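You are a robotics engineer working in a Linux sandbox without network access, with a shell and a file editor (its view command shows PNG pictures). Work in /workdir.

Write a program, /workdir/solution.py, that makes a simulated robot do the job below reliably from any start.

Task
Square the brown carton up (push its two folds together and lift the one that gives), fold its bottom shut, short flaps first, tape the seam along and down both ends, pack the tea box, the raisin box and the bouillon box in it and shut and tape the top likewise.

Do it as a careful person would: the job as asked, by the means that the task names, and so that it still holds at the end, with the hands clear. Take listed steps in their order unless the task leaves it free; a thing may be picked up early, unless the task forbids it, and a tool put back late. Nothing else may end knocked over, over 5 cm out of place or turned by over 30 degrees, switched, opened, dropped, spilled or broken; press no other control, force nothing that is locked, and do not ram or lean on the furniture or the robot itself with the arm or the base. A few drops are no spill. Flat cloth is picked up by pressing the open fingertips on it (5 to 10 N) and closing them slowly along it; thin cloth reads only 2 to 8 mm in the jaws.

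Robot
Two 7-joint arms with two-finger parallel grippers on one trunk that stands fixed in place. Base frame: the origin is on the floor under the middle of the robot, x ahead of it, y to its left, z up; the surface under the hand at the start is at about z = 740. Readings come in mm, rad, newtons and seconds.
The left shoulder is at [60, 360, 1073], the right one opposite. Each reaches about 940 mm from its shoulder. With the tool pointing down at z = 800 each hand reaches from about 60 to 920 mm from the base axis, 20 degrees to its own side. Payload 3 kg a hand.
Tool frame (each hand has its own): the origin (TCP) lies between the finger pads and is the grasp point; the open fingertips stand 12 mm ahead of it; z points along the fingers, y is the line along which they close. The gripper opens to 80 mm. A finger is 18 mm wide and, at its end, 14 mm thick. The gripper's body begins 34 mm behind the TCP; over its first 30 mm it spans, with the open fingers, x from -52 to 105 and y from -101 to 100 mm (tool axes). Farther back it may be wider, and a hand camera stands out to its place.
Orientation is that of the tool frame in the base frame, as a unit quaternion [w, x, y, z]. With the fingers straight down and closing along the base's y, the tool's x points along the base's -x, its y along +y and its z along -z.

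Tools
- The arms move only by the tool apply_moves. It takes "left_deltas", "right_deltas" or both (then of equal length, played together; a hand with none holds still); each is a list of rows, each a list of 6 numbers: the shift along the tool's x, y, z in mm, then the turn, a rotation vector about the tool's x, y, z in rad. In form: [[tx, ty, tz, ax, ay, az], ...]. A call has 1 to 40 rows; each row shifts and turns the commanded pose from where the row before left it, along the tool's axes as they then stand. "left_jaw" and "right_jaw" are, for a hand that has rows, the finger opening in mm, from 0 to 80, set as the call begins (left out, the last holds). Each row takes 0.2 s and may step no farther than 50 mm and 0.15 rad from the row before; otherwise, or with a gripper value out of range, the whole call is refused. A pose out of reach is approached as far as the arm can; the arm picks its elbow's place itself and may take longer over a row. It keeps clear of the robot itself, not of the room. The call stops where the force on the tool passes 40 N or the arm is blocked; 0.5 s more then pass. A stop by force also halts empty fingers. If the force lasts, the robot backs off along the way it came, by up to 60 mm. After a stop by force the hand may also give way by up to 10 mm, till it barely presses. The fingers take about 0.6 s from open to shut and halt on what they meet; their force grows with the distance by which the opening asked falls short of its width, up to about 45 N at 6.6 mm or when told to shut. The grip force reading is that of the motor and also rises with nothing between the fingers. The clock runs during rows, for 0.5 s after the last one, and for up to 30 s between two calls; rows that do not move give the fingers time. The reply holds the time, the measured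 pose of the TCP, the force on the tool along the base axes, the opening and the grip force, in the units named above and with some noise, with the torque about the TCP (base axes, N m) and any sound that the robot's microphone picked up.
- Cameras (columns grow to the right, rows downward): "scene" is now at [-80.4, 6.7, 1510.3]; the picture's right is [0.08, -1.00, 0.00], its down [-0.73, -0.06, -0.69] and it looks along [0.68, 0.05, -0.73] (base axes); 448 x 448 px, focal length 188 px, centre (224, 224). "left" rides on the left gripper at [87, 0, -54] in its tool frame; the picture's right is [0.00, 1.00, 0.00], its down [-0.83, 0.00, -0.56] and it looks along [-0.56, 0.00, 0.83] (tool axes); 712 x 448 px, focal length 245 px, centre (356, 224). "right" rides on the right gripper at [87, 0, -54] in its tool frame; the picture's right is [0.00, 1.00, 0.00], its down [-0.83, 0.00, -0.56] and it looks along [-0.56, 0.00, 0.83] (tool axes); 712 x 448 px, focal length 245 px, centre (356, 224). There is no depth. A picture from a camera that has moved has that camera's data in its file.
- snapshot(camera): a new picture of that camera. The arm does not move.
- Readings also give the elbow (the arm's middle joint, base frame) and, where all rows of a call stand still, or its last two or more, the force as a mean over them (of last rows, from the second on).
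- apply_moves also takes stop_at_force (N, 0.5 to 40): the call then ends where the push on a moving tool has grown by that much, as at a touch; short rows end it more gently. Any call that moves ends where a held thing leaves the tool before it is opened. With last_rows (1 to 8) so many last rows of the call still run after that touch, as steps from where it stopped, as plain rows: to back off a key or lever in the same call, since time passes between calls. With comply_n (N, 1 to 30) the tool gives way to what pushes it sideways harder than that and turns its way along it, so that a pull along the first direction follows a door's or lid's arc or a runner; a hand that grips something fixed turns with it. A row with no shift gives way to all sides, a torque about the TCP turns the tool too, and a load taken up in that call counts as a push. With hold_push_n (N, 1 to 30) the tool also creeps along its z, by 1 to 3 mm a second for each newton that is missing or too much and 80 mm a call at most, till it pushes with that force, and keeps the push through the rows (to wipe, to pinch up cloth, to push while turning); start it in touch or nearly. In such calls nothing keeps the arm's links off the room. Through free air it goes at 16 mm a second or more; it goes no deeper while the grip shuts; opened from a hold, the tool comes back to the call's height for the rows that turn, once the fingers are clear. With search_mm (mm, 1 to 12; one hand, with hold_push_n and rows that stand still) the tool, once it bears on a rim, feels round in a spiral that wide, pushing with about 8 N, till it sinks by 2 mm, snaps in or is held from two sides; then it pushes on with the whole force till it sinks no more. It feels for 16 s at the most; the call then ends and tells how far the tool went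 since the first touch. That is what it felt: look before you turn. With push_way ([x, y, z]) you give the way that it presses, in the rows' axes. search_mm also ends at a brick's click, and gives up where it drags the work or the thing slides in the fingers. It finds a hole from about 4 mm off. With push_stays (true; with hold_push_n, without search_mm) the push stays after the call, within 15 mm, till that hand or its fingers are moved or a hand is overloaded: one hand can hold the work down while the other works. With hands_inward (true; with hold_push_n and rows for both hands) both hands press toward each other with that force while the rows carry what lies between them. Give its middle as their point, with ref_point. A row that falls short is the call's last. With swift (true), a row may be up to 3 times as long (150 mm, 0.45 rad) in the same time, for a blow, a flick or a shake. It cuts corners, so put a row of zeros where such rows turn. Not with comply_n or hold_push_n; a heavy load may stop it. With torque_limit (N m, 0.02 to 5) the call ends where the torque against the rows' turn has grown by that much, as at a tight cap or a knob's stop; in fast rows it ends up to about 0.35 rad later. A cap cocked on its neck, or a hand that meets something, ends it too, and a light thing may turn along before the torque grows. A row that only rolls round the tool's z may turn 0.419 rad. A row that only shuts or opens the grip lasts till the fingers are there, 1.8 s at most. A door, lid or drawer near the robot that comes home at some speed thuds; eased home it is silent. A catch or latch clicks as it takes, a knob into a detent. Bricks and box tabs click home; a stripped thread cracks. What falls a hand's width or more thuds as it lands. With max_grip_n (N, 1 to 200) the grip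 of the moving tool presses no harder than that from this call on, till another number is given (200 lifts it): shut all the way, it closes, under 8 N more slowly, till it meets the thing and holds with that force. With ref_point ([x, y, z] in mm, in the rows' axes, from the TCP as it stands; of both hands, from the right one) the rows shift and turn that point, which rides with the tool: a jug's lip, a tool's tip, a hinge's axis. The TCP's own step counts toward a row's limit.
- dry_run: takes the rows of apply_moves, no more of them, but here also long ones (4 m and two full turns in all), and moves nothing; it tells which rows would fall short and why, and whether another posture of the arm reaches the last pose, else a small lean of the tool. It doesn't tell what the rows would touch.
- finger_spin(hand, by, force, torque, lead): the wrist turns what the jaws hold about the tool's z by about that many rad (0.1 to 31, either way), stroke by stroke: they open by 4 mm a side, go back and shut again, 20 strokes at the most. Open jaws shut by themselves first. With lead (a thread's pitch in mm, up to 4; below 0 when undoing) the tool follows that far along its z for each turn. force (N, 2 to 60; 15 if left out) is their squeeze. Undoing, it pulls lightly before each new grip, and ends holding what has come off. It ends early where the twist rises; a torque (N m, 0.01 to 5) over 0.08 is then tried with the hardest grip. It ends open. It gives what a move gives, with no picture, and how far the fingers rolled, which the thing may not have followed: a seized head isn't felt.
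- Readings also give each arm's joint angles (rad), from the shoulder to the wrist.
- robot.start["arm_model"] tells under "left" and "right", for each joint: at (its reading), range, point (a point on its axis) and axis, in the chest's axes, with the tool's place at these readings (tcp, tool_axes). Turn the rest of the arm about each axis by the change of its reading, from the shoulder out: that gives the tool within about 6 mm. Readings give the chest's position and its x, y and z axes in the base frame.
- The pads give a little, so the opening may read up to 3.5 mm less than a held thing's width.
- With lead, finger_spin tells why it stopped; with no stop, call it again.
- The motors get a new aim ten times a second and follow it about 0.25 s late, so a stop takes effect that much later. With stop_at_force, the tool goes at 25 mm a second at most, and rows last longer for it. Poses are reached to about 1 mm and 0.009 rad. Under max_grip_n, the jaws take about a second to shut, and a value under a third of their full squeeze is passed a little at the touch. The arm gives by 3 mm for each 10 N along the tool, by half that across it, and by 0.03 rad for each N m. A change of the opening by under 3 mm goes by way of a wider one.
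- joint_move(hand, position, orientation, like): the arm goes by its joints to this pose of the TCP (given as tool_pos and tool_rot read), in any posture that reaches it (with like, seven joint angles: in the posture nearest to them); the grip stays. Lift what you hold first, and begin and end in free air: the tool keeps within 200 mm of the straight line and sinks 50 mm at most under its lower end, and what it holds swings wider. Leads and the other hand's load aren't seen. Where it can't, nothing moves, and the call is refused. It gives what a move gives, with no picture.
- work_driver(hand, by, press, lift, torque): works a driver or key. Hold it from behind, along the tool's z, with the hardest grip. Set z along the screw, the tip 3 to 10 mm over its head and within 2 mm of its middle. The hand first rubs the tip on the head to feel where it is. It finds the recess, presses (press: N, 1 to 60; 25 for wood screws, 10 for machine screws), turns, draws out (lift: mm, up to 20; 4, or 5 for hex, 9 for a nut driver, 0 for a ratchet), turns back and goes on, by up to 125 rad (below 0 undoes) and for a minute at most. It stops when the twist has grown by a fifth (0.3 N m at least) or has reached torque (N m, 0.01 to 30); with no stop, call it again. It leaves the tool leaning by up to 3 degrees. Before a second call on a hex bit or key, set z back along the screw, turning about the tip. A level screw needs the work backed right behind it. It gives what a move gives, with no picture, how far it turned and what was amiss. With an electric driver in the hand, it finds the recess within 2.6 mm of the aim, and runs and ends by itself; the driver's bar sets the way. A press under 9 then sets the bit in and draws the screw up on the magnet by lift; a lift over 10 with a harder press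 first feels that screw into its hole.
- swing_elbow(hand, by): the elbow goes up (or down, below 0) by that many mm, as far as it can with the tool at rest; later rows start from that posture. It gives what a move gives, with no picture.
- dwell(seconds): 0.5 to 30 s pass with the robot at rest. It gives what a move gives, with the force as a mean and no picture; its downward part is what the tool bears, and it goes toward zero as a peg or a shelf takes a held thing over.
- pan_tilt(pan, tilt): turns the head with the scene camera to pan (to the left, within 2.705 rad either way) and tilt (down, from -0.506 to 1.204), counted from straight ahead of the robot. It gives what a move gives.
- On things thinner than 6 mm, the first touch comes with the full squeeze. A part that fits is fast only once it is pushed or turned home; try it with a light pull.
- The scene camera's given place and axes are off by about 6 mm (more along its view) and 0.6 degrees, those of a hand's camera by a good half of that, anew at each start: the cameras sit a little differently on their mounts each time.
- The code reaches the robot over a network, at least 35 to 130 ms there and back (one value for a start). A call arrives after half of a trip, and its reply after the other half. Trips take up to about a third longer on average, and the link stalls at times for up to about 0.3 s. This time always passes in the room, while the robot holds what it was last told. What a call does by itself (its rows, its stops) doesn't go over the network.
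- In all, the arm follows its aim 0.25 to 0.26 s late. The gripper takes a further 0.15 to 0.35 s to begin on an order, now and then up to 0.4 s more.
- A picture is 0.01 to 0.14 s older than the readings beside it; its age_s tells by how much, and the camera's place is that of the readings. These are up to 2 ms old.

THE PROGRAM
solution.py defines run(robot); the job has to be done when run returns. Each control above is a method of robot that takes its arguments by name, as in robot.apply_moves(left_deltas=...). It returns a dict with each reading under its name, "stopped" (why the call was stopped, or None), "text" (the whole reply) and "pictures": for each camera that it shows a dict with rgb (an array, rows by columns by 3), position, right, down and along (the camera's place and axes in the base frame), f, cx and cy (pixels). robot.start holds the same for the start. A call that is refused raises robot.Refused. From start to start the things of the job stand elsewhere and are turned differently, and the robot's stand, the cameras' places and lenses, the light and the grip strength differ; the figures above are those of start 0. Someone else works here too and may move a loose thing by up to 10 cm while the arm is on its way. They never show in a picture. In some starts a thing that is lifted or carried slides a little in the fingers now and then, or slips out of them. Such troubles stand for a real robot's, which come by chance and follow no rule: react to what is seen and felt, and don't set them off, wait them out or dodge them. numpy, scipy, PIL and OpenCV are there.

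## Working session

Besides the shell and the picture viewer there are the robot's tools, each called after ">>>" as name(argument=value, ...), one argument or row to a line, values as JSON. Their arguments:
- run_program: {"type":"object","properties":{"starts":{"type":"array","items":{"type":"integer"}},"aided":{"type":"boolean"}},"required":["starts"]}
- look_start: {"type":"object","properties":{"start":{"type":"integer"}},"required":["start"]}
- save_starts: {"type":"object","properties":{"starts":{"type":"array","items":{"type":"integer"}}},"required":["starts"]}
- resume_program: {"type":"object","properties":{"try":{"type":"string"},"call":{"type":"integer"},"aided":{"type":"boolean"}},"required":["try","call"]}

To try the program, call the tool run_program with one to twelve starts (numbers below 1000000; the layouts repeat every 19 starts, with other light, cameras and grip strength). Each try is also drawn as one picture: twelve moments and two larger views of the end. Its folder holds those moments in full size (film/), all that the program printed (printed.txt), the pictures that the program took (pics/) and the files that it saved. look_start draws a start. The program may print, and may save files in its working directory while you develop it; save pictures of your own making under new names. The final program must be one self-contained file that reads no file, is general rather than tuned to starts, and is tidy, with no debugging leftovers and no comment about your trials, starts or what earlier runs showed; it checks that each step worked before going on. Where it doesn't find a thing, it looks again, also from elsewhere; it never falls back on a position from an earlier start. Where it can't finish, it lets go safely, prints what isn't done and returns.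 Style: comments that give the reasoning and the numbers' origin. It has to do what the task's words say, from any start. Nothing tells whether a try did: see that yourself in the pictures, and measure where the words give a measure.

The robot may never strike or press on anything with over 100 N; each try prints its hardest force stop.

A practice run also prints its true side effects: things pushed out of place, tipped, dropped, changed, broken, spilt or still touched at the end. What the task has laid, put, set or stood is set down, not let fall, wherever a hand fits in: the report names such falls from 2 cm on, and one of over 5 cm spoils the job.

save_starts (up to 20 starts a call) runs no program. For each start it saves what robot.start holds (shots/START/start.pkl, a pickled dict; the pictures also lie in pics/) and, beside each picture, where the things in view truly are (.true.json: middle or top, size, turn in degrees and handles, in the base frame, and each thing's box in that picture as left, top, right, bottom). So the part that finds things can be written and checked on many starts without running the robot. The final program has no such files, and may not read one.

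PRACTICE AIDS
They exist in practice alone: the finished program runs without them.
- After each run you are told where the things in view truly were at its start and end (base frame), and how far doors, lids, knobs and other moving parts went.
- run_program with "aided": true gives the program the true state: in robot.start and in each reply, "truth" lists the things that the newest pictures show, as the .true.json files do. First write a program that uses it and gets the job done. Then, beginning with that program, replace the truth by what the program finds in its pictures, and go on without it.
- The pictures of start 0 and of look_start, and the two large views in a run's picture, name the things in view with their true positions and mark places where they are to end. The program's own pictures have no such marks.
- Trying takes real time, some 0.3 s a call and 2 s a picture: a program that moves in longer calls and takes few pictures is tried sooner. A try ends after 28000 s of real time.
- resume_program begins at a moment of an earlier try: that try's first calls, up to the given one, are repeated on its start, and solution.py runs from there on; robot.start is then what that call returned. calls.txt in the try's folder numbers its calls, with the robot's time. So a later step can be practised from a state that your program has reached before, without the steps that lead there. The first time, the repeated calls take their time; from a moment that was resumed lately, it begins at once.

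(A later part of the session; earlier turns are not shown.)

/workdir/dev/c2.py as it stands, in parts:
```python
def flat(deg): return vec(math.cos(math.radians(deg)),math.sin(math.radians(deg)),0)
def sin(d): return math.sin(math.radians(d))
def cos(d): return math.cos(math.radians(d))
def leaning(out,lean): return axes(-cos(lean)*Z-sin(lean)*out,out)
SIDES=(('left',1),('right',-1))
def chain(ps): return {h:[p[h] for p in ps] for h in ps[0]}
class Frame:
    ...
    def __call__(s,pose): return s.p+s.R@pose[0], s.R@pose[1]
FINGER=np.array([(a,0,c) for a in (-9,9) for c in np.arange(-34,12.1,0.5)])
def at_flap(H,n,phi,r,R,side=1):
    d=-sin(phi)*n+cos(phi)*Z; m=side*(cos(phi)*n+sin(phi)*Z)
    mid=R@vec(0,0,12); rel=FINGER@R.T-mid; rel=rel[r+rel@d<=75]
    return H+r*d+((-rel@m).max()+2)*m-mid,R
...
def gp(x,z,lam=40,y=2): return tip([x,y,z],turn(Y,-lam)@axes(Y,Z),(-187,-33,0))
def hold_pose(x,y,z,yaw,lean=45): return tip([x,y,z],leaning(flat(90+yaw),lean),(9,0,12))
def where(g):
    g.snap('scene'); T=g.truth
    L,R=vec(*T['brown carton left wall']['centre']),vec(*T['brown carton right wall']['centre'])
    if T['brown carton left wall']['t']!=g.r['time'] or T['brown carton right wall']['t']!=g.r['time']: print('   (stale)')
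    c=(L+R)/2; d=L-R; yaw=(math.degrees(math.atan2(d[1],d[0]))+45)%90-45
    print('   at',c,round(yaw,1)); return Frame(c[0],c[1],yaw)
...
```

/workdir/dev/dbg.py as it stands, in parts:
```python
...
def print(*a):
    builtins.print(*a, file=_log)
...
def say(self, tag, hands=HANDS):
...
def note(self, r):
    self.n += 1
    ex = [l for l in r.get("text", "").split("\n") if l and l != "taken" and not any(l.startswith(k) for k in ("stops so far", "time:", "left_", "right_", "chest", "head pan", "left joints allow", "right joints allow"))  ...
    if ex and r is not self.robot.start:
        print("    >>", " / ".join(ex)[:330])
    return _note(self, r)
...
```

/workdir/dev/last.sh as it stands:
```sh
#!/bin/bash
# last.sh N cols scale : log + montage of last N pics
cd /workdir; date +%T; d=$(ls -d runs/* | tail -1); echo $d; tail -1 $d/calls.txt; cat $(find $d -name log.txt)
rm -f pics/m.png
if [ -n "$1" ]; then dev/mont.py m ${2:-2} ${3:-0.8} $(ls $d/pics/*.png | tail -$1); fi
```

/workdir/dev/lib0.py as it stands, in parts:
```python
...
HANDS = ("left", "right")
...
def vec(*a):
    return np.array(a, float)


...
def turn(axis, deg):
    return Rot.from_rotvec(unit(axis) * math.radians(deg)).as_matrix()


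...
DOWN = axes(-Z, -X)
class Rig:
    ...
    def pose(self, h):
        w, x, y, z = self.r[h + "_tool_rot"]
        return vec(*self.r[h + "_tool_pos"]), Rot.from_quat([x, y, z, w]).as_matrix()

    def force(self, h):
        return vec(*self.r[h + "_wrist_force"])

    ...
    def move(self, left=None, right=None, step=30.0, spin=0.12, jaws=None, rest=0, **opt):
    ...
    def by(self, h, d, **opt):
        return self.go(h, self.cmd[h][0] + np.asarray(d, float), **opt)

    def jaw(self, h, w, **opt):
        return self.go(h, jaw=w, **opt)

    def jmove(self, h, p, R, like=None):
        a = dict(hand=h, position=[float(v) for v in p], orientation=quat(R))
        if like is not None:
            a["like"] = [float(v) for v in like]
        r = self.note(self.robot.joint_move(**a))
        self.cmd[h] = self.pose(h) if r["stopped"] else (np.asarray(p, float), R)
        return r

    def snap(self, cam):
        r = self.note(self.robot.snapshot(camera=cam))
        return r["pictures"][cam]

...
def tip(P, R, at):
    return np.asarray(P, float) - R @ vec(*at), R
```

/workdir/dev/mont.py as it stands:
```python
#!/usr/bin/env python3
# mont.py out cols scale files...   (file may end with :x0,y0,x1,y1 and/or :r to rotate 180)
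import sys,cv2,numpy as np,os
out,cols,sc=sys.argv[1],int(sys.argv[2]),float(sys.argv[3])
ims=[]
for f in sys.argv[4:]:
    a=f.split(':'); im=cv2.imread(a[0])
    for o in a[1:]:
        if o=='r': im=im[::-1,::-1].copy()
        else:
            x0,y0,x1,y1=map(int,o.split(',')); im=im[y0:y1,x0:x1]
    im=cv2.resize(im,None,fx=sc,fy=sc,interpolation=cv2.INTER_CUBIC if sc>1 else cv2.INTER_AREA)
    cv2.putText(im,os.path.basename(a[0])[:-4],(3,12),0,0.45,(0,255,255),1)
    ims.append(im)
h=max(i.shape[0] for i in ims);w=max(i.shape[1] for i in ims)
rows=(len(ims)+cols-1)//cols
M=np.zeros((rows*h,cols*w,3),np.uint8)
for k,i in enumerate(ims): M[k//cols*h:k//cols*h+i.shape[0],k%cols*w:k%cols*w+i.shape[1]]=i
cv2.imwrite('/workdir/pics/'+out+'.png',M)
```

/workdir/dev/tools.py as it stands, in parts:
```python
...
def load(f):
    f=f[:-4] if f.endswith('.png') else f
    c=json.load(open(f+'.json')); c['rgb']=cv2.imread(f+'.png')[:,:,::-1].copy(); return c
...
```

```bash
cd /workdir/dev; cat >> c2.py <<'E'
def sides(F,half,zh,phi,r,side,lean,dz=0): return {h:F(at_flap(vec(0,s*half,zh+dz),s*Y,phi,r,leaning(s*Y,lean),side)) for h,s in SIDES}
def pinch(F,a,z): return F((76.5*flat(a)+z*Z,turn(Z,a+90)@DOWN))
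E
cat > e21.py <<'E'

def run(robot):
    g = Rig(robot); F=where(g); zh=844
    L=lambda phi,r,side,lean,dz=0: sides(F,76.5,zh,phi,r,side,lean,dz)['left']
    g.move(right=[pinch(F,-90,zh+110),pinch(F,-90,zh+50)],jaws={'right':40}); g.jaw('right',0); g.say('pinch','right')
    g.move(left=[L(12,60,-1,35,50),L(12,60,-1,35)],jaws={'left':60})
    p0=-10
    for p1 in (20,45,90,130):
        g.move(left=[L(-p,56,-1,35-max(p,0)/6) for p in range(p0,p1+1,5)],step=8,rest=4); p0=p1; g.say(f'fl{p1}','left'); print('    ',g.force('left'),g.force('right'))
    g.move(left=[L(-p,56,-1,15) for p in range(125,20,-15)]+[L(-30,56,-1,15,80),(vec(600,280,1020),leaning(Y,20))])
    Fs=[Frame(*(F.p[:2]+(vec(650,0)-F.p[:2])*a/90)) for a in range(0,91,6)]
    g.move(right=[pinch(f,-90+6*i,zh+50.5) for i,f in enumerate(Fs)]); g.say('turned','right'); g.jaw('right',30); g.by('right',[0,0,70]); F=where(g)
    S=lambda phi,r,side,lean,dz=0: sides(F,106.5,zh-4,phi,r,side,lean,dz)
    g.move(right=S(15,58,-1,25,70)['right'])
    g.move(**chain([S(15,58,-1,25,70),S(15,58,-1,25)]),jaws={'left':80,'right':80})
    g.move(**chain([S(-p,56,-1,25) for p in range(-10,121,5)]),step=8); g.say('flared')
    g.move(**chain([S(-p,56,-1,25) for p in range(120,20,-15)]+[S(-30,56,-1,25,80)])); F=where(g); g.say('rest')
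    g.move(right=(vec(600,-300,1000),leaning(-Y,10)),left=(vec(720,200,980),leaning(Y,0)))
    for name,s in (('raisin box',-1),('bouillon box',1),('tea box',0)):
        F=where(g); e=g.truth[name]; u=flat(e['yaw']); u=u*np.sign(u@flat(120)); R=leaning(u,-12); hgt=e['size'][2]
        P=vec(*e['centre'][:2],740+hgt+2)
        g.move(left=[(vec(P[0],P[1],950),R),(P+30*Z,R),(P,R)],jaws={'left':e['size'][1]+22}); g.jaw('left',0,max_grip_n=25); g.say('grip','left')
        R2=turn(X,22*s)@leaning(-X,-12)
        z0=748+4+(hgt+2)*cos(22*s)+e['size'][1]/2*abs(sin(22*s))-(0 if s else 3)
        g.move(left=[(vec(P[0],P[1],970),R),F((vec(-4,48*s,970),R2)),F((vec(-4,48*s,z0+30),R2))]); 
        g.move(left=F((vec(-4,48*s,z0),R2)),stop_at_force=6); g.say('low','left')
        g.jaw('left',e['size'][1]+10); g.say('let','left'); g.by('left',[0,0,950-z0]); g.snap('left'); g.say('up','left')
    F=where(g)
    g.move(**S(-80,60,1,40,90),jaws={'left':60,'right':60},max_grip_n=200)
    g.move(**S(-80,60,1,40),step=15); g.say('out')
    g.move(**chain([S(p,np.interp(p,[0,90],[60,48]),1,np.interp(p,[0,90],[40,25])) for p in range(-80,121,5)]),step=8); g.say('folded')
    g.move(**chain([S(p,48,1,25) for p in range(120,30,-15)]+[S(30,55,1,25,70)])); F=where(g); g.say('rest'); g.snap('left')
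E
cat lib0.py dbg.py c2.py e21.py > ../solution.py
```

```text
(no output)
```

>>> resume_program(
  try="034_start13",
  call=125,
  aided=true,
)

```text
start 13: the program crashed; ended at 368 s after 47 calls; force stops 1, the hardest at 40 N; side effects: carton front top is still touched; picture: runs/036_start13/film.png
truly, at the start (base frame, mm): brown carton middle [720.0, -45.0, 742.0], turned -90.0 degrees; tea box middle [642.0, 246.0, 760.0], turned -97.0 degrees; brown carton inside top [675.0, -45.0, 818.0], turned -90.0 degrees; raisin box middle [784.0, 206.0, 755.0], turned -105.0 degrees; bouillon box middle [813.0, 333.0, 756.0], turned -7.0 degrees; brown carton back bottom flap middle [631.0, -195.0, 751.0], turned to 0.0 degrees (shut 90.0, open 0.0); brown carton back wall middle [720.0, -195.0, 751.0], turned to 178.0 degrees (shut 90.0, open 0.0); brown carton front bottom flap middle [631.0, -45.0, 742.0], turned to 0.0 degrees (shut 90.0, open 0.0); brown carton left bottom flap middle [635.0, -15.0, 748.0], turned to 0.0 degrees (shut 90.0, open 0.0); brown carton left wall middle [720.0, -15.0, 748.0], turned to 2.0 degrees (shut 90.0, open 0.0); brown carton back top flap middle [809.0, -195.0, 751.0], turned to 0.0 degrees (shut 90.0, open 0.0); brown carton front top flap middle [809.0, -45.0, 742.0], turned to 0.0 degrees (shut 90.0, open 0.0); brown carton left top flap middle [805.0, -15.0, 748.0], turned to 0.0 degrees (shut 90.0, open 0.0); red tape gun middle [754.0, -466.0, 769.0], turned 10.0 degrees
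truly, at the end (base frame, mm): brown carton middle [723.0, -19.0, 792.0], turned -94.0 degrees; tea box middle [645.0, -17.0, 765.0], turned -4.0 degrees; brown carton inside top [646.0, -14.0, 748.0], turned -94.0 degrees; raisin box middle [638.0, -75.0, 762.0], turned -3.0 degrees; bouillon box middle [649.0, 54.0, 763.0], turned -4.0 degrees; brown carton left top flap middle [654.0, 119.0, 863.0], turned to -52.1 degrees (shut 90.0, open 0.0); brown carton front top flap middle [724.0, -20.0, 881.0], turned to -2.1 degrees (shut 90.0, open 0.0); brown carton left wall middle [654.0, 89.0, 792.0], turned to 87.4 degrees (shut 90.0, open 0.0); brown carton right top flap middle [638.0, -157.0, 858.0], turned to -60.7 degrees (shut 90.0, open 0.0); brown carton right wall middle [639.0, -124.0, 792.0], turned to 87.4 degrees (shut 90.0, open 0.0); brown carton left bottom flap middle [653.0, 51.0, 745.0], turned to 89.7 degrees (shut 90.0, open 0.0); brown carton back top flap middle [535.0, -13.0, 859.0], turned to -65.6 degrees (shut 90.0, open 0.0); brown carton back wall middle [569.0, -15.0, 792.0], turned to 92.6 degrees (shut 90.0, open 0.0); brown carton right bottom flap middle [640.0, -86.0, 745.0], turned to 89.7 degrees (shut 90.0, open 0.0); brown carton front bottom flap middle [685.0, -17.0, 742.0], turned to 90.0 degrees (shut 90.0, open 0.0); brown carton back bottom flap middle [607.0, -18.0, 742.0], turned to 90.0 degrees (shut 90.0, open 0.0)
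truly, parts that move: brown carton back bottom flap turns from 90 (shut) to 0 (open) degrees: 0 at the start, 0 to 90.3 on the way, 90 at the end; brown carton back wall turns from 90 (shut) to 0 (open) degrees: 178 at the start, 92.6 to 178 on the way, 92.6 at the end; brown carton front bottom flap turns from 90 (shut) to 0 (open) degrees: 0 at the start, 0 to 90.3 on the way, 90 at the end; brown carton left bottom flap turns from 90 (shut) to 0 (open) degrees: 0 at the start, 0 to 89.9 on the way, 89.7 at the end; brown carton left wall turns from 90 (shut) to 0 (open) degrees: 2 at the start, 2 to 87.4 on the way, 87.4 at the end; brown carton back top flap turns from 90 (shut) to 0 (open) degrees: 0 at the start, -124.6 to 0.8 on the way, -65.6 at the end; brown carton front top flap turns from 90 (shut) to 0 (open) degrees: 0 at the start, -3 to 0.1 on the way, -2.1 at the end; brown carton left top flap turns from 90 (shut) to 0 (open) degrees: 0 at the start, -117.9 to 0.9 on the way, -52.1 at the end
Traceback (most recent call last):
  File "solution.py", line 266, in run
    g.move(**chain([S(p,np.interp(p,[0,90],[60,48]),1,np.interp(p,[0,90],[40,25])) for p in range(-80,121,5)]),step=8); g.say('folded')
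    ~~~~~~^^^^^^^^^^^^^^^^^^^^^^^^^^^^^^^^^^^^^^^^^^^^^^^^^^^^^^^^^^^^^^^^^^^^^^^^^^^^^^^^^^^^^^^^^^^^^^^^^^^^^^^^^^^^
  File "solution.py", line 102, in move
    raise RuntimeError("abort")
RuntimeError: abort
```

```bash
cd /workdir; dev/last.sh; d=$(ls -d runs/* | tail -1); dev/mont.py m 2 0.7 $(ls $d/pics/*left.png | tail -4)
```

```text
17:16:46
runs/036_start13
172 368.4 s apply_moves
   at [645.  11. 792.] 0.0
[264#3] pinch: R(646,-65,894)F(0,0,0)w3 | bouillon[813,333,756]y-7 carton[648,-65,792]y-180t90 Bb=90 Bt=1 Ft=0 Lb=90 Lt=1 LW=87 Rt=0 raisin[784,206,755]y-105 gun[760,-464,769]y10 tea[645,261,760]y-97 
[269#5] fl20: L(646,99,912)F(0,-5,0)w60 | carton[648,-62,794]y-180t91 Bt=-17 Ft=-2 
     [-0.4 -5.4  0.4] [1.1 4.5 1.3]
[272#6] fl45: L(645,124,902)F(-1,-5,3)w60 | Bt=-39 
     [-1.3 -5.   3.2] [0.4 5.3 2.4]
[275#7] fl90: L(645,148,862)F(2,-3,4)w60 | carton[648,-63,793]y-180t90 Bt=-87 Ft=-1 
     [ 2.1 -3.2  4.5] [0.1 3.1 0.3]
[278#8] fl130: L(647,140,828)e(2,3,4)F(-1,1,6)w60 | carton[648,-64,792]y-180t90 Bt=-125 Ft=0 
     [-1.   0.6  6.1] [ 0.9  1.5 -0.2]
[286#10] turned: R(729,2,894)e(2,2,-1)F(0,0,0)w3 | carton[729,5,793]y-90t90 Bt=-66 
   at [652.   1. 792.] 0.0
[299#16] flared: L(652,164,827)F(1,1,3)w80 R(655,-159,827)e(3,2,2)F(0,-1,2)w80 | carton[728,3,792]y-93t90 Fb=90 Lt=-118 Rb=90 Rt=-117 
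   at [651.   3. 792.] -2.7
[302#18] rest: L(653,132,988)e(1,1,3)F(0,0,0)w80 R(656,-124,985)e(4,5,0)F(1,0,0)w80 | Lt=-60 Rt=-60 
   at [651.   3. 792.] -2.7
[309#22] grip: L(787,207,772)e(3,1,0)F(-1,0,0)w54 | raisin[787,205,755]y-105 
[317#24] low: L(643,-42,793)e(-2,3,1)F(0,0,-2)w54 | raisin[644,-48,777]y-3t22 
[318#25] let: L(643,-42,793)e(-2,3,1)F(0,0,0)w64 | carton[728,4,792]y-93t90 raisin[644,-54,762]y-2 
[320#27] up: L(642,-42,953)e(-2,3,3)F(1,0,-1)w64 | 
   at [651.   4. 792.] -2.7
[327#30] grip: L(813,334,773)F(0,0,0)w45 | bouillon[813,334,756]y-7 
[334#32] low: L(651,54,794)F(0,0,-1)w45 | bouillon[651,60,778]y-3t22 
[335#33] let: L(651,54,794)F(0,0,1)w55 | bouillon[651,68,763]y-3 
[337#35] up: L(648,54,950)F(-1,1,-1)w55 | 
   at [651.   4. 792.] -2.7
[344#38] grip: L(646,261,782)F(1,-1,0)w54 | tea[646,261,760]y-97 
[351#40] low: L(649,5,793)F(-1,-1,2)w54 | tea[649,5,771]y-3 
[353#41] let: L(650,6,793)e(3,2,2)F(0,1,3)w66 | bouillon[652,75,764]y-2t2 tea[649,5,765]y-2t3 
[354#43] up: L(647,5,950)F(-1,0,0)w66 | bouillon[652,76,763]y-3 tea[649,5,765]y-2t4 
   at [651.   4. 792.] -2.7
[361#46] out: L(659,182,835)F(-1,1,2)w60 R(646,-171,835)e(3,2,1)F(0,1,3)w60 | bouillon[650,68,763]y-3 carton[726,-4,792]y-93t90 Lt=-105 Rt=-110 raisin[642,-61,762]y-2 tea[647,-2,765]y-3t4 
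    >> stopped in row 35 (right hand): the force on the tool passed its limit at 40 N (the readings are from after the stop); the commanded pose is now the measured one
[368#47] ABORT: L(662,75,879)F(1,1,1)w60 R(662,-70,888)F(0,0,3)w60 STOP stopped in row 35 (right hand): the force on the tool passed its limit at 40 N (the readings are from after the stop); the command | bouillon[649,54,763]y-4 carton[723,-19,792]y-94t90 Ft=-3 Lt=-52 Rt=-61 raisin[638,-75,762]y-3 tea[645,-17,765]y-4t4 
```

```bash
cd /workdir/dev; cat > e22.py <<'E'

def run(robot):
    g = Rig(robot)
    for h in HANDS: g.jmove(h,*g.pose(h))
    F=where(g); zh=844
    S=lambda phi,r,side,lean,dz=0: sides(F,106.5,zh-4,phi,r,side,lean,dz)
    O=lambda dz: sides(F,140,zh-4,-80,60,1,40,dz)
    g.move(**O(90),jaws={'left':60,'right':60},max_grip_n=200)
    g.move(**chain([O(0),S(-80,60,1,40)]),step=15); g.say('out')
    g.move(**chain([S(p,60,1,40) for p in range(-80,1,5)]),step=8); g.say('up')
    g.move(**chain([S(p,np.interp(p,[0,90],[60,48]),1,np.interp(p,[0,90],[40,25])) for p in range(0,121,5)]),step=8); g.say('folded')
    g.move(**chain([S(p,48,1,25) for p in range(120,30,-15)]+[S(30,55,1,25,70),sides(F,200,zh,0,60,1,15,70)])); F=where(g); g.say('rest'); g.snap('left')
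    g.move(right=[pinch(F,0,zh+110),pinch(F,0,zh+50)],jaws={'right':40}); g.jaw('right',0); g.say('pinch','right')
    Fs=[Frame(*(F.p[:2]+(vec(665,0)-F.p[:2])*a/90),F.yaw*(1-a/90)) for a in range(0,91,6)]
    g.move(right=[pinch(f,-6*i,zh+50.5) for i,f in enumerate(Fs)]); g.say('turned','right'); g.jaw('right',30); g.by('right',[0,0,70]); F=where(g)
    Lg=lambda phi,r,lean=45,dz=0,half=76.5: sides(Frame(F.p[0],F.p[1],F.yaw),half,zh,phi,r,1,lean,dz)
    g.move(right=Lg(-25,69,45,40)['right'])
    RL=leaning(Y,8)
    g.move(left=[F(tip(vec(0,30,zh+z),RL,(9,0,12))) for z in (110,55)],right=Lg(-20,69)['right'],jaws={'left':80,'right':80})
    g.move(left=F(tip(vec(0,30,zh-12),RL,(9,0,12))),step=8); g.say('hold')
    for a,b in ((-10,40),(40,80)):
        g.move(right=[Lg(p,np.interp(p,[0,40,85],[69,55,50]))['right'] for p in range(a,b+1,5)],step=8); g.say('f1')
    g.by('left',[0,0,110]); g.say('up')
    g.move(right=Lg(92,50,45,-8)['right'],step=4); g.say('press')
    g.move(left=[Lg(-85,60,40,100,110)['left'],Lg(-85,60,40,0,110)['left']]+[Lg(p,np.interp(p,[0,85],[60,50]),40)['left'] for p in range(-85,96,5)],step=12,rest=3); g.say('f2')
    g.move(**chain([Lg(p,50) for p in range(90,0,-10)]+[Lg(0,50,30,80,150)])); F=where(g); g.say('rel')
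    g.move(right=([680,-400,950],turn(Z,10)@DOWN)); g.snap('right')
    e=g.truth['red tape gun']; Rg=turn(Z,e['yaw']); P=vec(*e['centre'])+Rg@vec(-45,-17.5,0)
    g.move(right=[(P+70*Z,Rg@DOWN),(P,Rg@DOWN)],jaws={'right':60},step=20); g.jaw('right',0); g.say('grip')
    g.by('right',[0,0,200]); g.say('lift'); F=where(g)
    H=lambda x,z,yaw,lean=45,y=0: F(hold_pose(x,y,zh+z,yaw,lean))
    G=lambda x,z,l,y=0: F(gp(x,zh+z,l,y))
    def m(tag): g.say(tag+str(g.r['right_moment'][1]),'right')
    g.move(left=H(-45,73,45,30),right=G(95,123,40,-150))
    g.move(left=[H(-45,28,45,30),H(-45,11,15),H(-45,-6,15)],step=8,spin=0.08); g.say('hold')
    g.move(right=[G(95,83,40),G(135,28,0),G(135,-45,0)],step=15); m('free')
    g.move(right=G(114,-45,0),step=5); m('press')
    g.move(right=G(114,-2,0),step=5); m('up')
    g.move(right=[G(113,6,10),G(105,6,25),G(85,5,40)],step=5); m('corner')
    g.move(right=G(35,4,40),step=8); m('roll')
    g.move(left=[H(-45,73,15,45,90),H(35,73,15,45,90)])
    g.move(right=G(-85,7,40),step=10); m('roll')
    g.move(left=[H(55,23,15),H(55,-6,15)],step=10); g.say('hold','left')
    g.move(right=[G(-119,8,40),G(-129,7,40),G(-129,-11,70)],step=10); m('free'); g.move(right=G(-118,-11,70),step=4); m('corner')
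    g.move(right=G(-118,-49,70),step=5); m('down')
    g.move(right=[G(-135,-49,70),G(-225,-40,55)],step=10); m('off')
    g.move(left=H(35,110,15,45,120),right=G(-100,50,40,-250)); g.snap('scene')
    g.move(left=(vec(560,0,940),turn(Y,-5)@DOWN)); g.snap('left')
    g.move(left=[(vec(700,100,980),leaning(Y,0)),(vec(770,30,930),leaning(X,0))]); g.snap('left'); g.say('end')
E
cat lib0.py dbg.py c2.py e22.py > ../solution.py
```

```text
(no output)
```

>>> resume_program(
  try="036_start13",
  call=169,
  aided=true,
)

```text
start 13: the program crashed; ended at 372 s after 7 calls; force stops 1, the hardest at 42 N; side effects: carton left top is still touched; carton right top is still touched; carton front top is still touched; picture: runs/037_start13/film.png
truly, at the start (base frame, mm): brown carton middle [720.0, -45.0, 742.0], turned -90.0 degrees; tea box middle [642.0, 246.0, 760.0], turned -97.0 degrees; brown carton inside top [675.0, -45.0, 818.0], turned -90.0 degrees; raisin box middle [784.0, 206.0, 755.0], turned -105.0 degrees; bouillon box middle [813.0, 333.0, 756.0], turned -7.0 degrees; brown carton back bottom flap middle [631.0, -195.0, 751.0], turned to 0.0 degrees (shut 90.0, open 0.0); brown carton back wall middle [720.0, -195.0, 751.0], turned to 178.0 degrees (shut 90.0, open 0.0); brown carton front bottom flap middle [631.0, -45.0, 742.0], turned to 0.0 degrees (shut 90.0, open 0.0); brown carton left bottom flap middle [635.0, -15.0, 748.0], turned to 0.0 degrees (shut 90.0, open 0.0); brown carton left wall middle [720.0, -15.0, 748.0], turned to 2.0 degrees (shut 90.0, open 0.0); brown carton back top flap middle [809.0, -195.0, 751.0], turned to 0.0 degrees (shut 90.0, open 0.0); brown carton front top flap middle [809.0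, -45.0, 742.0], turned to 0.0 degrees (shut 90.0, open 0.0); brown carton left top flap middle [805.0, -15.0, 748.0], turned to 0.0 degrees (shut 90.0, open 0.0); red tape gun middle [754.0, -466.0, 769.0], turned 10.0 degrees
truly, at the end (base frame, mm): brown carton middle [728.0, 2.0, 792.0], turned -94.0 degrees; tea box middle [650.0, 4.0, 765.0], turned -4.0 degrees; raisin box middle [644.0, -54.0, 762.0], turned -3.0 degrees; bouillon box middle [654.0, 75.0, 763.0], turned -4.0 degrees; brown carton left top flap middle [658.0, 80.0, 862.0], turned to 53.6 degrees (shut 90.0, open 0.0); brown carton right top flap middle [645.0, -71.0, 860.0], turned to 56.4 degrees (shut 90.0, open 0.0); brown carton left wall middle [659.0, 110.0, 792.0], turned to 87.4 degrees (shut 90.0, open 0.0); brown carton right wall middle [644.0, -103.0, 792.0], turned to 87.4 degrees (shut 90.0, open 0.0); brown carton front top flap middle [729.0, 2.0, 881.0], turned to -1.4 degrees (shut 90.0, open 0.0); brown carton left bottom flap middle [658.0, 72.0, 745.0], turned to 89.7 degrees (shut 90.0, open 0.0); brown carton back top flap middle [540.0, 8.0, 859.0], turned to -65.7 degrees (shut 90.0, open 0.0); brown carton back wall middle [575.0, 6.0, 792.0], turned to 92.6 degrees (shut 90.0, open 0.0); brown carton back bottom flap middle [613.0, 3.0, 742.0], turned to 90.0 degrees (shut 90.0, open 0.0); leaflet middle [1079.0, -120.0, 873.0], turned -90.0 degrees; red tape gun middle [760.0, -464.0, 769.0], turned 10.0 degrees
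truly, parts that move: brown carton back bottom flap turns from 90 (shut) to 0 (open) degrees: 0 at the start, 0 to 90.2 on the way, 90 at the end; brown carton back wall turns from 90 (shut) to 0 (open) degrees: 178 at the start, 92.6 to 178 on the way, 92.6 at the end; brown carton front bottom flap turns from 90 (shut) to 0 (open) degrees: 0 at the start, 0 to 0 on the way, 0 at the end; brown carton left bottom flap turns from 90 (shut) to 0 (open) degrees: 0 at the start, 0 to 89.9 on the way, 89.7 at the end; brown carton left wall turns from 90 (shut) to 0 (open) degrees: 2 at the start, 2 to 87.4 on the way, 87.4 at the end; brown carton back top flap turns from 90 (shut) to 0 (open) degrees: 0 at the start, -124.6 to 0.8 on the way, -65.7 at the end; brown carton front top flap turns from 90 (shut) to 0 (open) degrees: 0 at the start, -2.4 to 0.1 on the way, -1.4 at the end; brown carton left top flap turns from 90 (shut) to 0 (open) degrees: 0 at the start, -117.9 to 54.2 on the way, 53.6 at the end
Traceback (most recent call last):
  File "solution.py", line 246, in run
    g.move(**chain([S(p,np.interp(p,[0,90],[60,48]),1,np.interp(p,[0,90],[40,25])) for p in range(0,121,5)]),step=8); g.say('folded')
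    ~~~~~~^^^^^^^^^^^^^^^^^^^^^^^^^^^^^^^^^^^^^^^^^^^^^^^^^^^^^^^^^^^^^^^^^^^^^^^^^^^^^^^^^^^^^^^^^^^^^^^^^^^^^^^^^^
  File "solution.py", line 102, in move
    raise RuntimeError("abort")
RuntimeError: abort
```

```bash
cd /workdir; dev/last.sh; d=$(ls -d runs/* | tail -1); dev/mont.py m 2 0.7 $(ls runs/036*/pics/*left.png | tail -1) $(ls $d/pics/*left.png | tail -3)
```

```text
17:21:01
runs/037_start13
176 372.1 s apply_moves
   at [651.   4. 792.] -2.7
[364#5] out: L(659,182,833)F(0,0,0)w60 R(644,-173,833)F(1,0,0)w60 | bouillon[652,76,763]y-3 carton[728,4,792]y-93t90 Bb=90 Bt=-66 Ft=0 Lb=90 Lt=-60 LW=87 Rt=-60 raisin[644,-54,762]y-2 gun[760,-464,769]y10 tea[649,5,765]y-2t4 
[368#6] up: L(656,127,909)F(0,1,0)w60 R(645,-119,910)F(-1,-1,1)w60 | bouillon[653,75,763]y-3 carton[728,2,792]y-93t90 Lt=1 Rt=2 raisin[644,-55,762]y-2 tea[650,4,765]y-3t4 
    >> stopped in row 19 (left hand): the force on the tool passed its limit at 42 N (the readings are from after the stop); the commanded pose is now the measured one
[372#7] ABORT: L(665,81,884)F(1,0,3)w60 R(658,-72,884)F(1,0,0)w60 STOP stopped in row 19 (left hand): the force on the tool passed its limit at 42 N (the readings are from after the stop); the commande | bouillon[655,75,763]y-4 carton[729,2,792]y-94t90 Ft=-2 Lt=54 Rt=57 raisin[645,-54,762]y-3 tea[651,4,765]y-4t4 ls: cannot access 'runs/037_start13/pics/*left.png': No such file or directory
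```

View /workdir/pics/m.png

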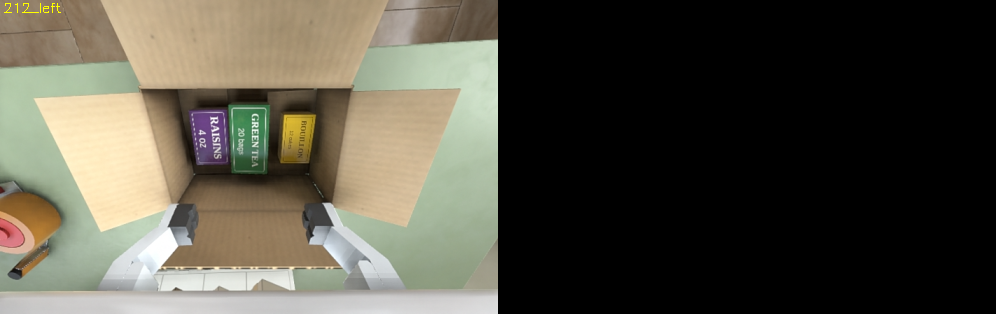

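```bash
cd /workdir/dev; python3 - <<'E'
s=open('c2.py').read()
s=s.replace("FINGER=np.array([(a,0,c) for a in (-9,9) for c in np.arange(-34,12.1,0.5)])","FINGER=np.array([(a,b*np.interp(c,[-22,-5],[25,14]),c) for a in (-9,9) for b in (-1,1) for c in np.arange(-34,12.1,0.5)])")
s+='''def ends(F,zh,phi,r,dz=0,out=0): return {h:F(at_flap(vec(10,s*(106.5+out),zh-4+dz),s*Y,phi,r,turn(X,-s*45)@turn(Z,-s*28)@DOWN)) for h,s in SIDES}
'''
open('c2.py','w').write(s)
s=open('e22.py').read()
a=s.index("    S=lambda"); b=s.index("    g.move(right=[pinch(F,0,zh+110)")
s=s[:a]+'''    g.move(**ends(F,zh,-80,60,100,35),jaws={'left':0,'right':0},max_grip_n=200)
    g.move(**chain([ends(F,zh,-80,60,0,35),ends(F,zh,-80,60)]),step=15); g.say('out')
    g.move(**chain([ends(F,zh,p,np.interp(p,[-50,-10],[60,50])) for p in range(-80,1,5)]),step=8); g.say('up')
    g.move(**chain([ends(F,zh,p,np.interp(p,[0,90,130],[50,48,44])) for p in range(0,121,5)]),step=8); g.say('folded')
    g.move(**chain([ends(F,zh,p,47) for p in range(120,10,-15)]+[ends(F,zh,10,55,60),sides(F,200,zh,0,60,1,15,70)])); F=where(g); g.say('rest'); g.snap('left')
'''+s[b:]
open('e22.py','w').write(s)
E
cat lib0.py dbg.py c2.py e22.py > ../solution.py
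```

```text
(no output)
```

>>> resume_program(
  try="036_start13",
  call=169,
  aided=true,
)

```text
start 13: the program crashed; ended at 442 s after 35 calls; force stops 1, the hardest at 46 N; side effects: carton back top is still touched; tape gun is still touched; picture: runs/038_start13/film.png
truly, at the start (base frame, mm): brown carton middle [720.0, -45.0, 742.0], turned -90.0 degrees; tea box middle [642.0, 246.0, 760.0], turned -97.0 degrees; brown carton inside top [675.0, -45.0, 818.0], turned -90.0 degrees; raisin box middle [784.0, 206.0, 755.0], turned -105.0 degrees; bouillon box middle [813.0, 333.0, 756.0], turned -7.0 degrees; brown carton back bottom flap middle [631.0, -195.0, 751.0], turned to 0.0 degrees (shut 90.0, open 0.0); brown carton back wall middle [720.0, -195.0, 751.0], turned to 178.0 degrees (shut 90.0, open 0.0); brown carton front bottom flap middle [631.0, -45.0, 742.0], turned to 0.0 degrees (shut 90.0, open 0.0); brown carton left bottom flap middle [635.0, -15.0, 748.0], turned to 0.0 degrees (shut 90.0, open 0.0); brown carton left wall middle [720.0, -15.0, 748.0], turned to 2.0 degrees (shut 90.0, open 0.0); brown carton back top flap middle [809.0, -195.0, 751.0], turned to 0.0 degrees (shut 90.0, open 0.0); brown carton front top flap middle [809.0, -45.0, 742.0], turned to 0.0 degrees (shut 90.0, open 0.0); brown carton left top flap middle [805.0, -15.0, 748.0], turned to 0.0 degrees (shut 90.0, open 0.0); red tape gun middle [754.0, -466.0, 769.0], turned 10.0 degrees
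truly, at the end (base frame, mm): brown carton middle [665.0, -51.0, 792.0], turned 167.0 degrees; brown carton right top flap middle [612.0, 41.0, 840.0], turned to 89.4 degrees (shut 90.0, open 0.0); brown carton front top flap middle [672.0, -21.0, 866.0], turned to 52.5 degrees (shut 90.0, open 0.0); red tape gun middle [706.0, -151.0, 1106.0], turned 1.0 degrees; brown carton back top flap middle [684.0, 64.0, 852.0], turned to 76.9 degrees (shut 90.0, open 0.0); brown carton right wall middle [575.0, 48.0, 792.0], turned to 87.4 degrees (shut 90.0, open 0.0); brown carton left top flap middle [745.0, 8.0, 840.0], turned to 88.8 degrees (shut 90.0, open 0.0); brown carton back wall middle [693.0, 100.0, 792.0], turned to 92.6 degrees (shut 90.0, open 0.0); brown carton left wall middle [783.0, 1.0, 792.0], turned to 87.4 degrees (shut 90.0, open 0.0)
truly, parts that move: brown carton back bottom flap turns from 90 (shut) to 0 (open) degrees: 0 at the start, 0 to 90 on the way, 90 at the end; brown carton back wall turns from 90 (shut) to 0 (open) degrees: 178 at the start, 92.6 to 178 on the way, 92.6 at the end; brown carton front bottom flap turns from 90 (shut) to 0 (open) degrees: 0 at the start, 0 to 90.1 on the way, 90 at the end; brown carton left bottom flap turns from 90 (shut) to 0 (open) degrees: 0 at the start, 0 to 89.8 on the way, 89.7 at the end; brown carton left wall turns from 90 (shut) to 0 (open) degrees: 2 at the start, 2 to 87.4 on the way, 87.4 at the end; brown carton back top flap turns from 90 (shut) to 0 (open) degrees: 0 at the start, -65.7 to 89.5 on the way, 76.9 at the end; brown carton front top flap turns from 90 (shut) to 0 (open) degrees: 0 at the start, -0.3 to 90.3 on the way, 52.5 at the end; brown carton left top flap turns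 from 90 (shut) to 0 (open) degrees: 0 at the start, -60.3 to 113 on the way, 88.8 at the end
Traceback (most recent call last):
  File "solution.py", line 269, in run
    g.move(left=[H(-45,28,45,30),H(-45,11,15),H(-45,-6,15)],step=8,spin=0.08); g.say('hold')
    ~~~~~~^^^^^^^^^^^^^^^^^^^^^^^^^^^^^^^^^^^^^^^^^^^^^^^^^^^^^^^^^^^^^^^^^^^
  File "solution.py", line 102, in move
    raise RuntimeError("abort")
RuntimeError: abort
```

```bash
cd /workdir; dev/last.sh; d=$(ls -d runs/* | tail -1); dev/mont.py m 3 0.7 $(ls $d/pics/*left.png | tail -3)
```

```text
17:23:17
runs/038_start13
204 442.0 s apply_moves
   at [651.   4. 792.] -2.7
[363#5] out: L(671,189,817)e(1,4,2)F(-1,7,5)w0 R(654,-181,817)e(2,-3,2)F(-1,-8,5)w0 | bouillon[653,76,763]y-3 carton[728,4,792]y-93t90 Bb=90 Bt=-66 Fb=90 Ft=0 Lb=90 Lt=-58 LW=87 Rb=90 Rt=-57 raisin[645,-53,762]y-2 tea[650,6,765]y-3t4 
[368#6] up: L(667,132,900)F(1,3,0)w0 R(654,-124,898)F(-1,-1,-1)w0 | bouillon[651,77,763]y-2 carton[727,5,792]y-92t90 Lt=2 Rt=-2 raisin[644,-53,762]y-2 tea[649,6,765]y-2t4 
[374#7] folded: L(665,70,844)F(0,2,6)w0 R(658,-65,845)e(0,-2,3)F(1,-2,4)w0 | bouillon[651,76,763]y-1 carton[728,6,792]y-91t90 Lt=113 Rt=113 raisin[647,-54,762]y0 tea[650,5,765]y-1t4 
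   at [651.   4. 792.] -1.1
[378#9] rest: L(662,218,985)F(0,0,0)w0 R(641,-210,987)F(0,0,0)w0 | bouillon[650,76,763]y-1 Lt=55 Rt=56 raisin[646,-54,762]y0 
[383#12] pinch: R(725,4,893)e(-3,1,-1)F(1,0,0)w3 | bouillon[647,76,763]y-1 carton[725,6,792]y-91t90 raisin[643,-54,762]y0 tea[646,5,765]y-1t4 
[386#13] turned: R(664,-77,894)F(-1,0,0)w3 | bouillon[734,2,764]y-90 carton[666,-77,793]y-180t90 raisin[604,3,762]y-89 gun[760,-464,769]y10 tea[663,1,766]y-90t4 
   at [663.   -0.5 792. ] 0.3
[398#19] hold: L(663,22,848)F(1,0,6)w80 R(663,-118,913)F(-1,0,0)w80 | bouillon[734,2,763]y-90 carton[666,-77,792]y-180t90 Lt=96 Rt=97 tea[663,1,765]y-90t4 
[401#20] f1: L(663,22,848)F(1,1,5)w80 R(664,-53,898)F(-1,-1,6)w80 | Ft=38 
[403#21] f1: L(663,22,848)F(1,0,4)w80 R(664,-36,871)F(2,3,6)w80 | Ft=76 
[405#22] up: L(662,23,956)F(1,0,0)w80 R(663,-37,870)F(1,2,6)w80 | Ft=77 Lt=89 Rt=88 
[406#23] press: L(662,23,957)F(-1,0,0)w80 R(663,-35,859)e(0,0,8)F(-2,0,18)w80 | Ft=90 Lt=90 Rt=90 
[421#25] f2: L(662,31,860)e(0,-2,3)F(0,0,5)w80 R(663,-35,859)e(0,0,8)F(0,-1,17)w80 | Bt=90 
   at [663.   -0.5 792. ] 0.3
[424#27] rel: L(667,164,984)e(5,-1,0)F(-1,1,0)w80 R(663,-168,984)F(0,0,0)w80 | Bt=30 Ft=53 Lt=89 Rt=88 
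[432#31] grip: L(668,163,985)e(5,-2,0)F(0,0,0)w80 R(718,-491,767)F(0,0,0)w22 | gun[761,-465,769]y10 
[434#32] lift: L(668,163,985)e(5,-2,0)F(-1,0,0)w80 R(719,-491,968)F(1,0,-4)w22 | 
   at [663.   -0.5 792. ] 0.3
    >> stopped in row 17 (left hand): the force on the tool passed its limit at 46 N (the readings are from after the stop); the commanded pose is now the measured one
[442#35] ABORT: L(618,2,874)F(-3,-2,9)w80 R(664,-150,1130)F(0,1,-5)w22 STOP stopped in row 17 (left hand): the force on the tool passed its limit at 46 N (the readings are from after the stop); the commande | bouillon[749,11,763]y-103 carton[665,-51,793]y167t90 Bt=77 Ft=52 Rt=89 
```

```bash
cd /workdir/dev; cat > e23.py <<'E'

def run(robot):
    g = Rig(robot)
    for h in HANDS: g.jmove(h,*g.pose(h))
    F=where(g); F=Frame(F.p[0],F.p[1]); g.say('start')
    def sh(gm,gap): return {h:F(tip(vec(s*106.5*sin(gm),s*(106.5*cos(gm)+gap),866),leaning(s*Y,45),(-9,0,12))) for h,s in SIDES}
    g.move(**sh(0,50),jaws={'left':80,'right':80})
    for top in (0,15,30,45):
        g.move(**chain([sh(0,v) for v in (15,8,3,-2,-6)])); 
        if top: g.move(**chain([sh(a,-6) for a in range(0,top+1,3)]),rest=3)
        g.say(f'sh{top}')
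        g.move(**chain([sh(a,-6) for a in range(top,-1,-3)]),rest=3); print('   ',g.force('left'),g.force('right'))
        g.move(**chain([sh(0,v) for v in (-2,3,8,15,40)])); g.say('rel')
    g.note(robot.dwell(seconds=20)); g.say('later')
E
cat lib0.py dbg.py c2.py e23.py > ../solution.py; cat e7.py e8.py | head -50
cat > /tmp/a.py <<'E'
import sys,json,glob,math; sys.path.insert(0,'/workdir/dev')
import numpy as np,cv2
ims=[]
for s in range(19):
    T={}
    for f in glob.glob(f'/workdir/shots/{s}/pics/*.true.json'):
        for e in json.load(open(f))['things']: T[e['name']]=e
    im=np.full((200,400,3),255,np.uint8)
    def px(p): return (int((560-p[1])*0.3),int((1120-p[0])*0.3))
    def rect(e,x0,x1,y0,y1,col):
        a=math.radians(e['yaw']); u=np.array([math.cos(a),math.sin(a)]); v=np.array([-u[1],u[0]]); c=np.array(e['centre'][:2])
        cv2.fillPoly(im,[np.array([px(c+u*x+v*y) for x,y in ((x0,y0),(x1,y0),(x1,y1),(x0,y1))])],col)
    for x in range(500,1101,100): cv2.line(im,px((x,600)),px((x,-800)),(225,225,225))
    for y in range(-700,501,100): cv2.line(im,px((400,y)),px((1200,y)),(225,225,225) if y else (120,120,120))
    if 'brown carton' in T: rect(T['brown carton'],-105,255,-127,127,(80,130,180))
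    for n,c in (('tea box',(0,150,0)),('raisin box',(150,0,120)),('bouillon box',(0,200,230))):
        if n in T: e=T[n]; rect(e,-e['size'][0]/2,e['size'][0]/2,-e['size'][1]/2,e['size'][1]/2,c)
    if 'red tape gun' in T:
        e=T['red tape gun']; rect(e,-153,-20,-28,-6,(0,0,220)); rect(e,-15,92,-45,62,(0,100,220)); rect(e,92,154,-62,-20,(60,60,60))
    if 'leaflet' in T: e=T['leaflet']; rect(e,-e['size'][0]/2,e['size'][0]/2,-e['size'][1]/2,e['size'][1]/2,(170,170,170)); print(s,e['centre'],e['size'],e['yaw'],end='; ')
    cv2.putText(im,str(s),(3,15),0,0.6,(0,0,0),2); cv2.rectangle(im,(0,0),(399,199),(0,0,0))
    ims.append(im)
ims.append(ims[0]*0)
cv2.imwrite('/workdir/pics/m.png',np.vstack([np.hstack(ims[i:i+4]) for i in range(0,20,4)]))
E
python3 /tmp/a.py
```

```text
def run(robot):
    g = Rig(robot)
    G=g.truth['red tape gun']; RG=turn(Z,G['yaw']); c=vec(*G['centre'])
    RL=turn(X,-24)@axes(-Z,Y)
    grip=c+RG@vec(-45,-17.5,0)
    g.move(left=([650,-150,800],RL),right=(grip+[0,0,80],RG@DOWN),jaws={'left':80,'right':50})
    g.move(left=([650,-150,772],RL),right=(grip,RG@DOWN),step=15,rest=2); g.say('at')
    g.by('left',[0,0,-12],step=3); g.jaw('right',0); g.say('grip'); g.snap('right')
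    g.by('right',[0,0,60],step=15,rest=3); g.say('lift','right'); print(g.r['right_moment'],g.force('right'),g.r['right_finger_force'])
    def gp(x,z,lam): return tip([x,-290,z],turn(Y,-lam)@axes(Y,Z),(-187,-33,0))
    g.move(right=[([620,-450,1000],RG@DOWN),gp(750,850,40),gp(750,775,40)],rest=3); g.snap('right'); g.snap('left'); g.say('above','right')
    def m(tag): g.note(robot.dwell(seconds=0.8)); g.say(tag,'right'); print('     ',g.force('right'),g.r['right_moment'],g.force('left'))
    m('free')
    g.move(right=gp(750,750,40),stop_at_force=4,step=2); m('touch')
    z=(g.cmd['right'][0]+g.cmd['right'][1]@vec(-187,-33,0))[2]; print('roller z',z)
    g.move(right=gp(750,z-4,40),step=2); m('press')
    g.move(right=gp(720,z-4,40),step=6); m('roll30')
    g.move(right=gp(680,z-4,40),step=6); m('roll70'); g.snap('left')
    g.move(right=gp(650,z+15,40),step=6); m('air'); g.snap('left')
    g.move(right=gp(620,z+15,40),step=6,stop_at_force=3); m('air2')
    g.move(right=gp(610,z-4,40),step=6); m('down'); g.snap('left')
    g.move(right=gp(590,z-4,40),step=6); m('roll')
    g.move(right=gp(560,z+40,40),step=6); m('air'); g.snap('left')
    for lam in (0,-30,-50,-70):
        g.move(right=gp(560,z+40+max(0,-lam-40),lam),step=20); m(f'lam{lam}')
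    g.snap('left'); g.snap('right'); g.snap('scene')

def run(robot):
    g = Rig(robot)
    RL=turn(X,-24)@axes(-Z,Y)
    g.move(left=[([650,-150,800],RL),([650,-52,800],RL),([650,-52,768],RL)]); g.by('left',[0,0,-14],step=3)
    def gp(x,z,lam=40,y=-121): return tip([x,y,z],turn(Y,-lam)@axes(Y,Z),(-187,-33,0))
    def m(tag): g.say(tag,'right'); print('     ',g.force('right'),g.r['right_moment'],g.force('left'))
    g.move(right=[gp(660,790),gp(660,768)],rest=4); m('free')
    g.move(right=gp(660,753),step=2,rest=8); m('press')
    g.move(right=gp(630,753),step=5,rest=4); m('roll')
    g.move(right=gp(580,753),step=5,rest=4); m('roll')
    g.move(right=gp(560,790),step=5,rest=4); m('air'); g.snap('left')
    g.move(right=[gp(640,790),gp(640,768)],step=10,rest=4); m('free')
    g.move(right=gp(640,753),step=2,rest=8); m('press')
    g.move(right=gp(720,753),step=5,rest=4); m('rollback')
    g.move(right=gp(740,790),step=5,rest=4); m('air'); g.snap('left')
    g.move(right=[gp(700,790,-25),gp(700,768,-25)],step=20,rest=4); m('free')
    g.move(right=gp(700,753,-25),step=2,rest=8); m('press')
    g.move(right=gp(590,753,-25),step=6,rest=4); m('roll')
    g.move(right=gp(570,790,-25),step=5,rest=4); m('air'); g.snap('left')
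    g.go('left',[650,0,880],turn(X,-10)@axes(-Z,Y)); g.snap('left')
```

>>> resume_program(
  try="020_start13",
  call=44,
  aided=true,
)

```text
start 13: the program crashed; ended at 71 s after 3 calls; force stops 1, the hardest at 40 N; side effects: none; picture: runs/039_start13/film.png
truly, at the start (base frame, mm): brown carton middle [720.0, -45.0, 742.0], turned -90.0 degrees; tea box middle [642.0, 246.0, 760.0], turned -97.0 degrees; brown carton inside top [675.0, -45.0, 818.0], turned -90.0 degrees; raisin box middle [784.0, 206.0, 755.0], turned -105.0 degrees; bouillon box middle [813.0, 333.0, 756.0], turned -7.0 degrees; brown carton back bottom flap middle [631.0, -195.0, 751.0], turned to 0.0 degrees (shut 90.0, open 0.0); brown carton back wall middle [720.0, -195.0, 751.0], turned to 178.0 degrees (shut 90.0, open 0.0); brown carton front bottom flap middle [631.0, -45.0, 742.0], turned to 0.0 degrees (shut 90.0, open 0.0); brown carton left bottom flap middle [635.0, -15.0, 748.0], turned to 0.0 degrees (shut 90.0, open 0.0); brown carton left wall middle [720.0, -15.0, 748.0], turned to 2.0 degrees (shut 90.0, open 0.0); brown carton back top flap middle [809.0, -195.0, 751.0], turned to 0.0 degrees (shut 90.0, open 0.0); brown carton front top flap middle [809.0, -45.0, 742.0], turned to 0.0 degrees (shut 90.0, open 0.0); brown carton left top flap middle [805.0, -15.0, 748.0], turned to 0.0 degrees (shut 90.0, open 0.0); red tape gun middle [754.0, -466.0, 769.0], turned 10.0 degrees
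truly, at the end (base frame, mm): brown carton middle [569.0, 1.0, 866.0], turned -87.0 degrees; tea box middle [642.0, 246.0, 760.0], turned -97.0 degrees; brown carton inside top [646.0, 5.0, 911.0], turned -87.0 degrees; raisin box middle [784.0, 206.0, 755.0], turned -105.0 degrees; bouillon box middle [813.0, 333.0, 756.0], turned -7.0 degrees; brown carton right wall middle [652.0, -107.0, 866.0], turned to 85.5 degrees (shut 90.0, open 0.0); brown carton left wall middle [641.0, 106.0, 866.0], turned to 85.5 degrees (shut 90.0, open 0.0); brown carton right bottom flap middle [652.0, -107.0, 951.0], turned to -0.0 degrees (shut 90.0, open 0.0); brown carton left bottom flap middle [641.0, 106.0, 951.0], turned to 0.0 degrees (shut 90.0, open 0.0); brown carton left top flap middle [641.0, 106.0, 782.0], turned to 0.0 degrees (shut 90.0, open 0.0); brown carton right top flap middle [652.0, -107.0, 782.0], turned to 0.0 degrees (shut 90.0, open 0.0); brown carton back wall middle [723.0, -2.0, 866.0], turned to 94.5 degrees (shut 90.0, open 0.0); brown carton back bottom flap middle [723.0, -2.0, 955.0], turned to 0.0 degrees (shut 90.0, open 0.0); brown carton front bottom flap middle [569.0, 1.0, 955.0], turned to 0.2 degrees (shut 90.0, open 0.0); brown carton front top flap middle [570.0, 1.0, 778.0], turned to 0.4 degrees (shut 90.0, open 0.0); brown carton back top flap middle [722.0, -2.0, 778.0], turned to 1.1 degrees (shut 90.0, open 0.0)
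truly, parts that move: brown carton back bottom flap turns from 90 (shut) to 0 (open) degrees: 0 at the start, 0 to 0 on the way, 0 at the end; brown carton back wall turns from 90 (shut) to 0 (open) degrees: 178 at the start, 54.1 to 178 on the way, 94.5 at the end; brown carton front bottom flap turns from 90 (shut) to 0 (open) degrees: 0 at the start, 0 to 0.2 on the way, 0.2 at the end; brown carton left bottom flap turns from 90 (shut) to 0 (open) degrees: 0 at the start, 0 to 0 on the way, 0 at the end; brown carton left wall turns from 90 (shut) to 0 (open) degrees: 2 at the start, 2 to 125.9 on the way, 85.5 at the end; brown carton back top flap turns from 90 (shut) to 0 (open) degrees: 0 at the start, 0 to 1.4 on the way, 1.1 at the end; brown carton front top flap turns from 90 (shut) to 0 (open) degrees: 0 at the start, 0 to 0.4 on the way, 0.4 at the end; brown carton left top flap turns from 90 (shut) to 0 (open) degrees: 0 at the start, 0 to 0 on the way, 0 at the end
Traceback (most recent call last):
  File "solution.py", line 241, in run
    F=where(g); F=Frame(F.p[0],F.p[1]); g.say('start')
  File "solution.py", line 225, in where
    L,R=vec(*T['brown carton left wall']['centre']),vec(*T['brown carton right wall']['centre'])
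                                                         ~^^^^^^^^^^^^^^^^^^^^^^^^^^^
KeyError: 'brown carton right wall'
```

```bash
cd /workdir; d=$(ls -d runs/* | tail -1); echo $d; cat $d/log.txt
```

```text
runs/039_start13
```

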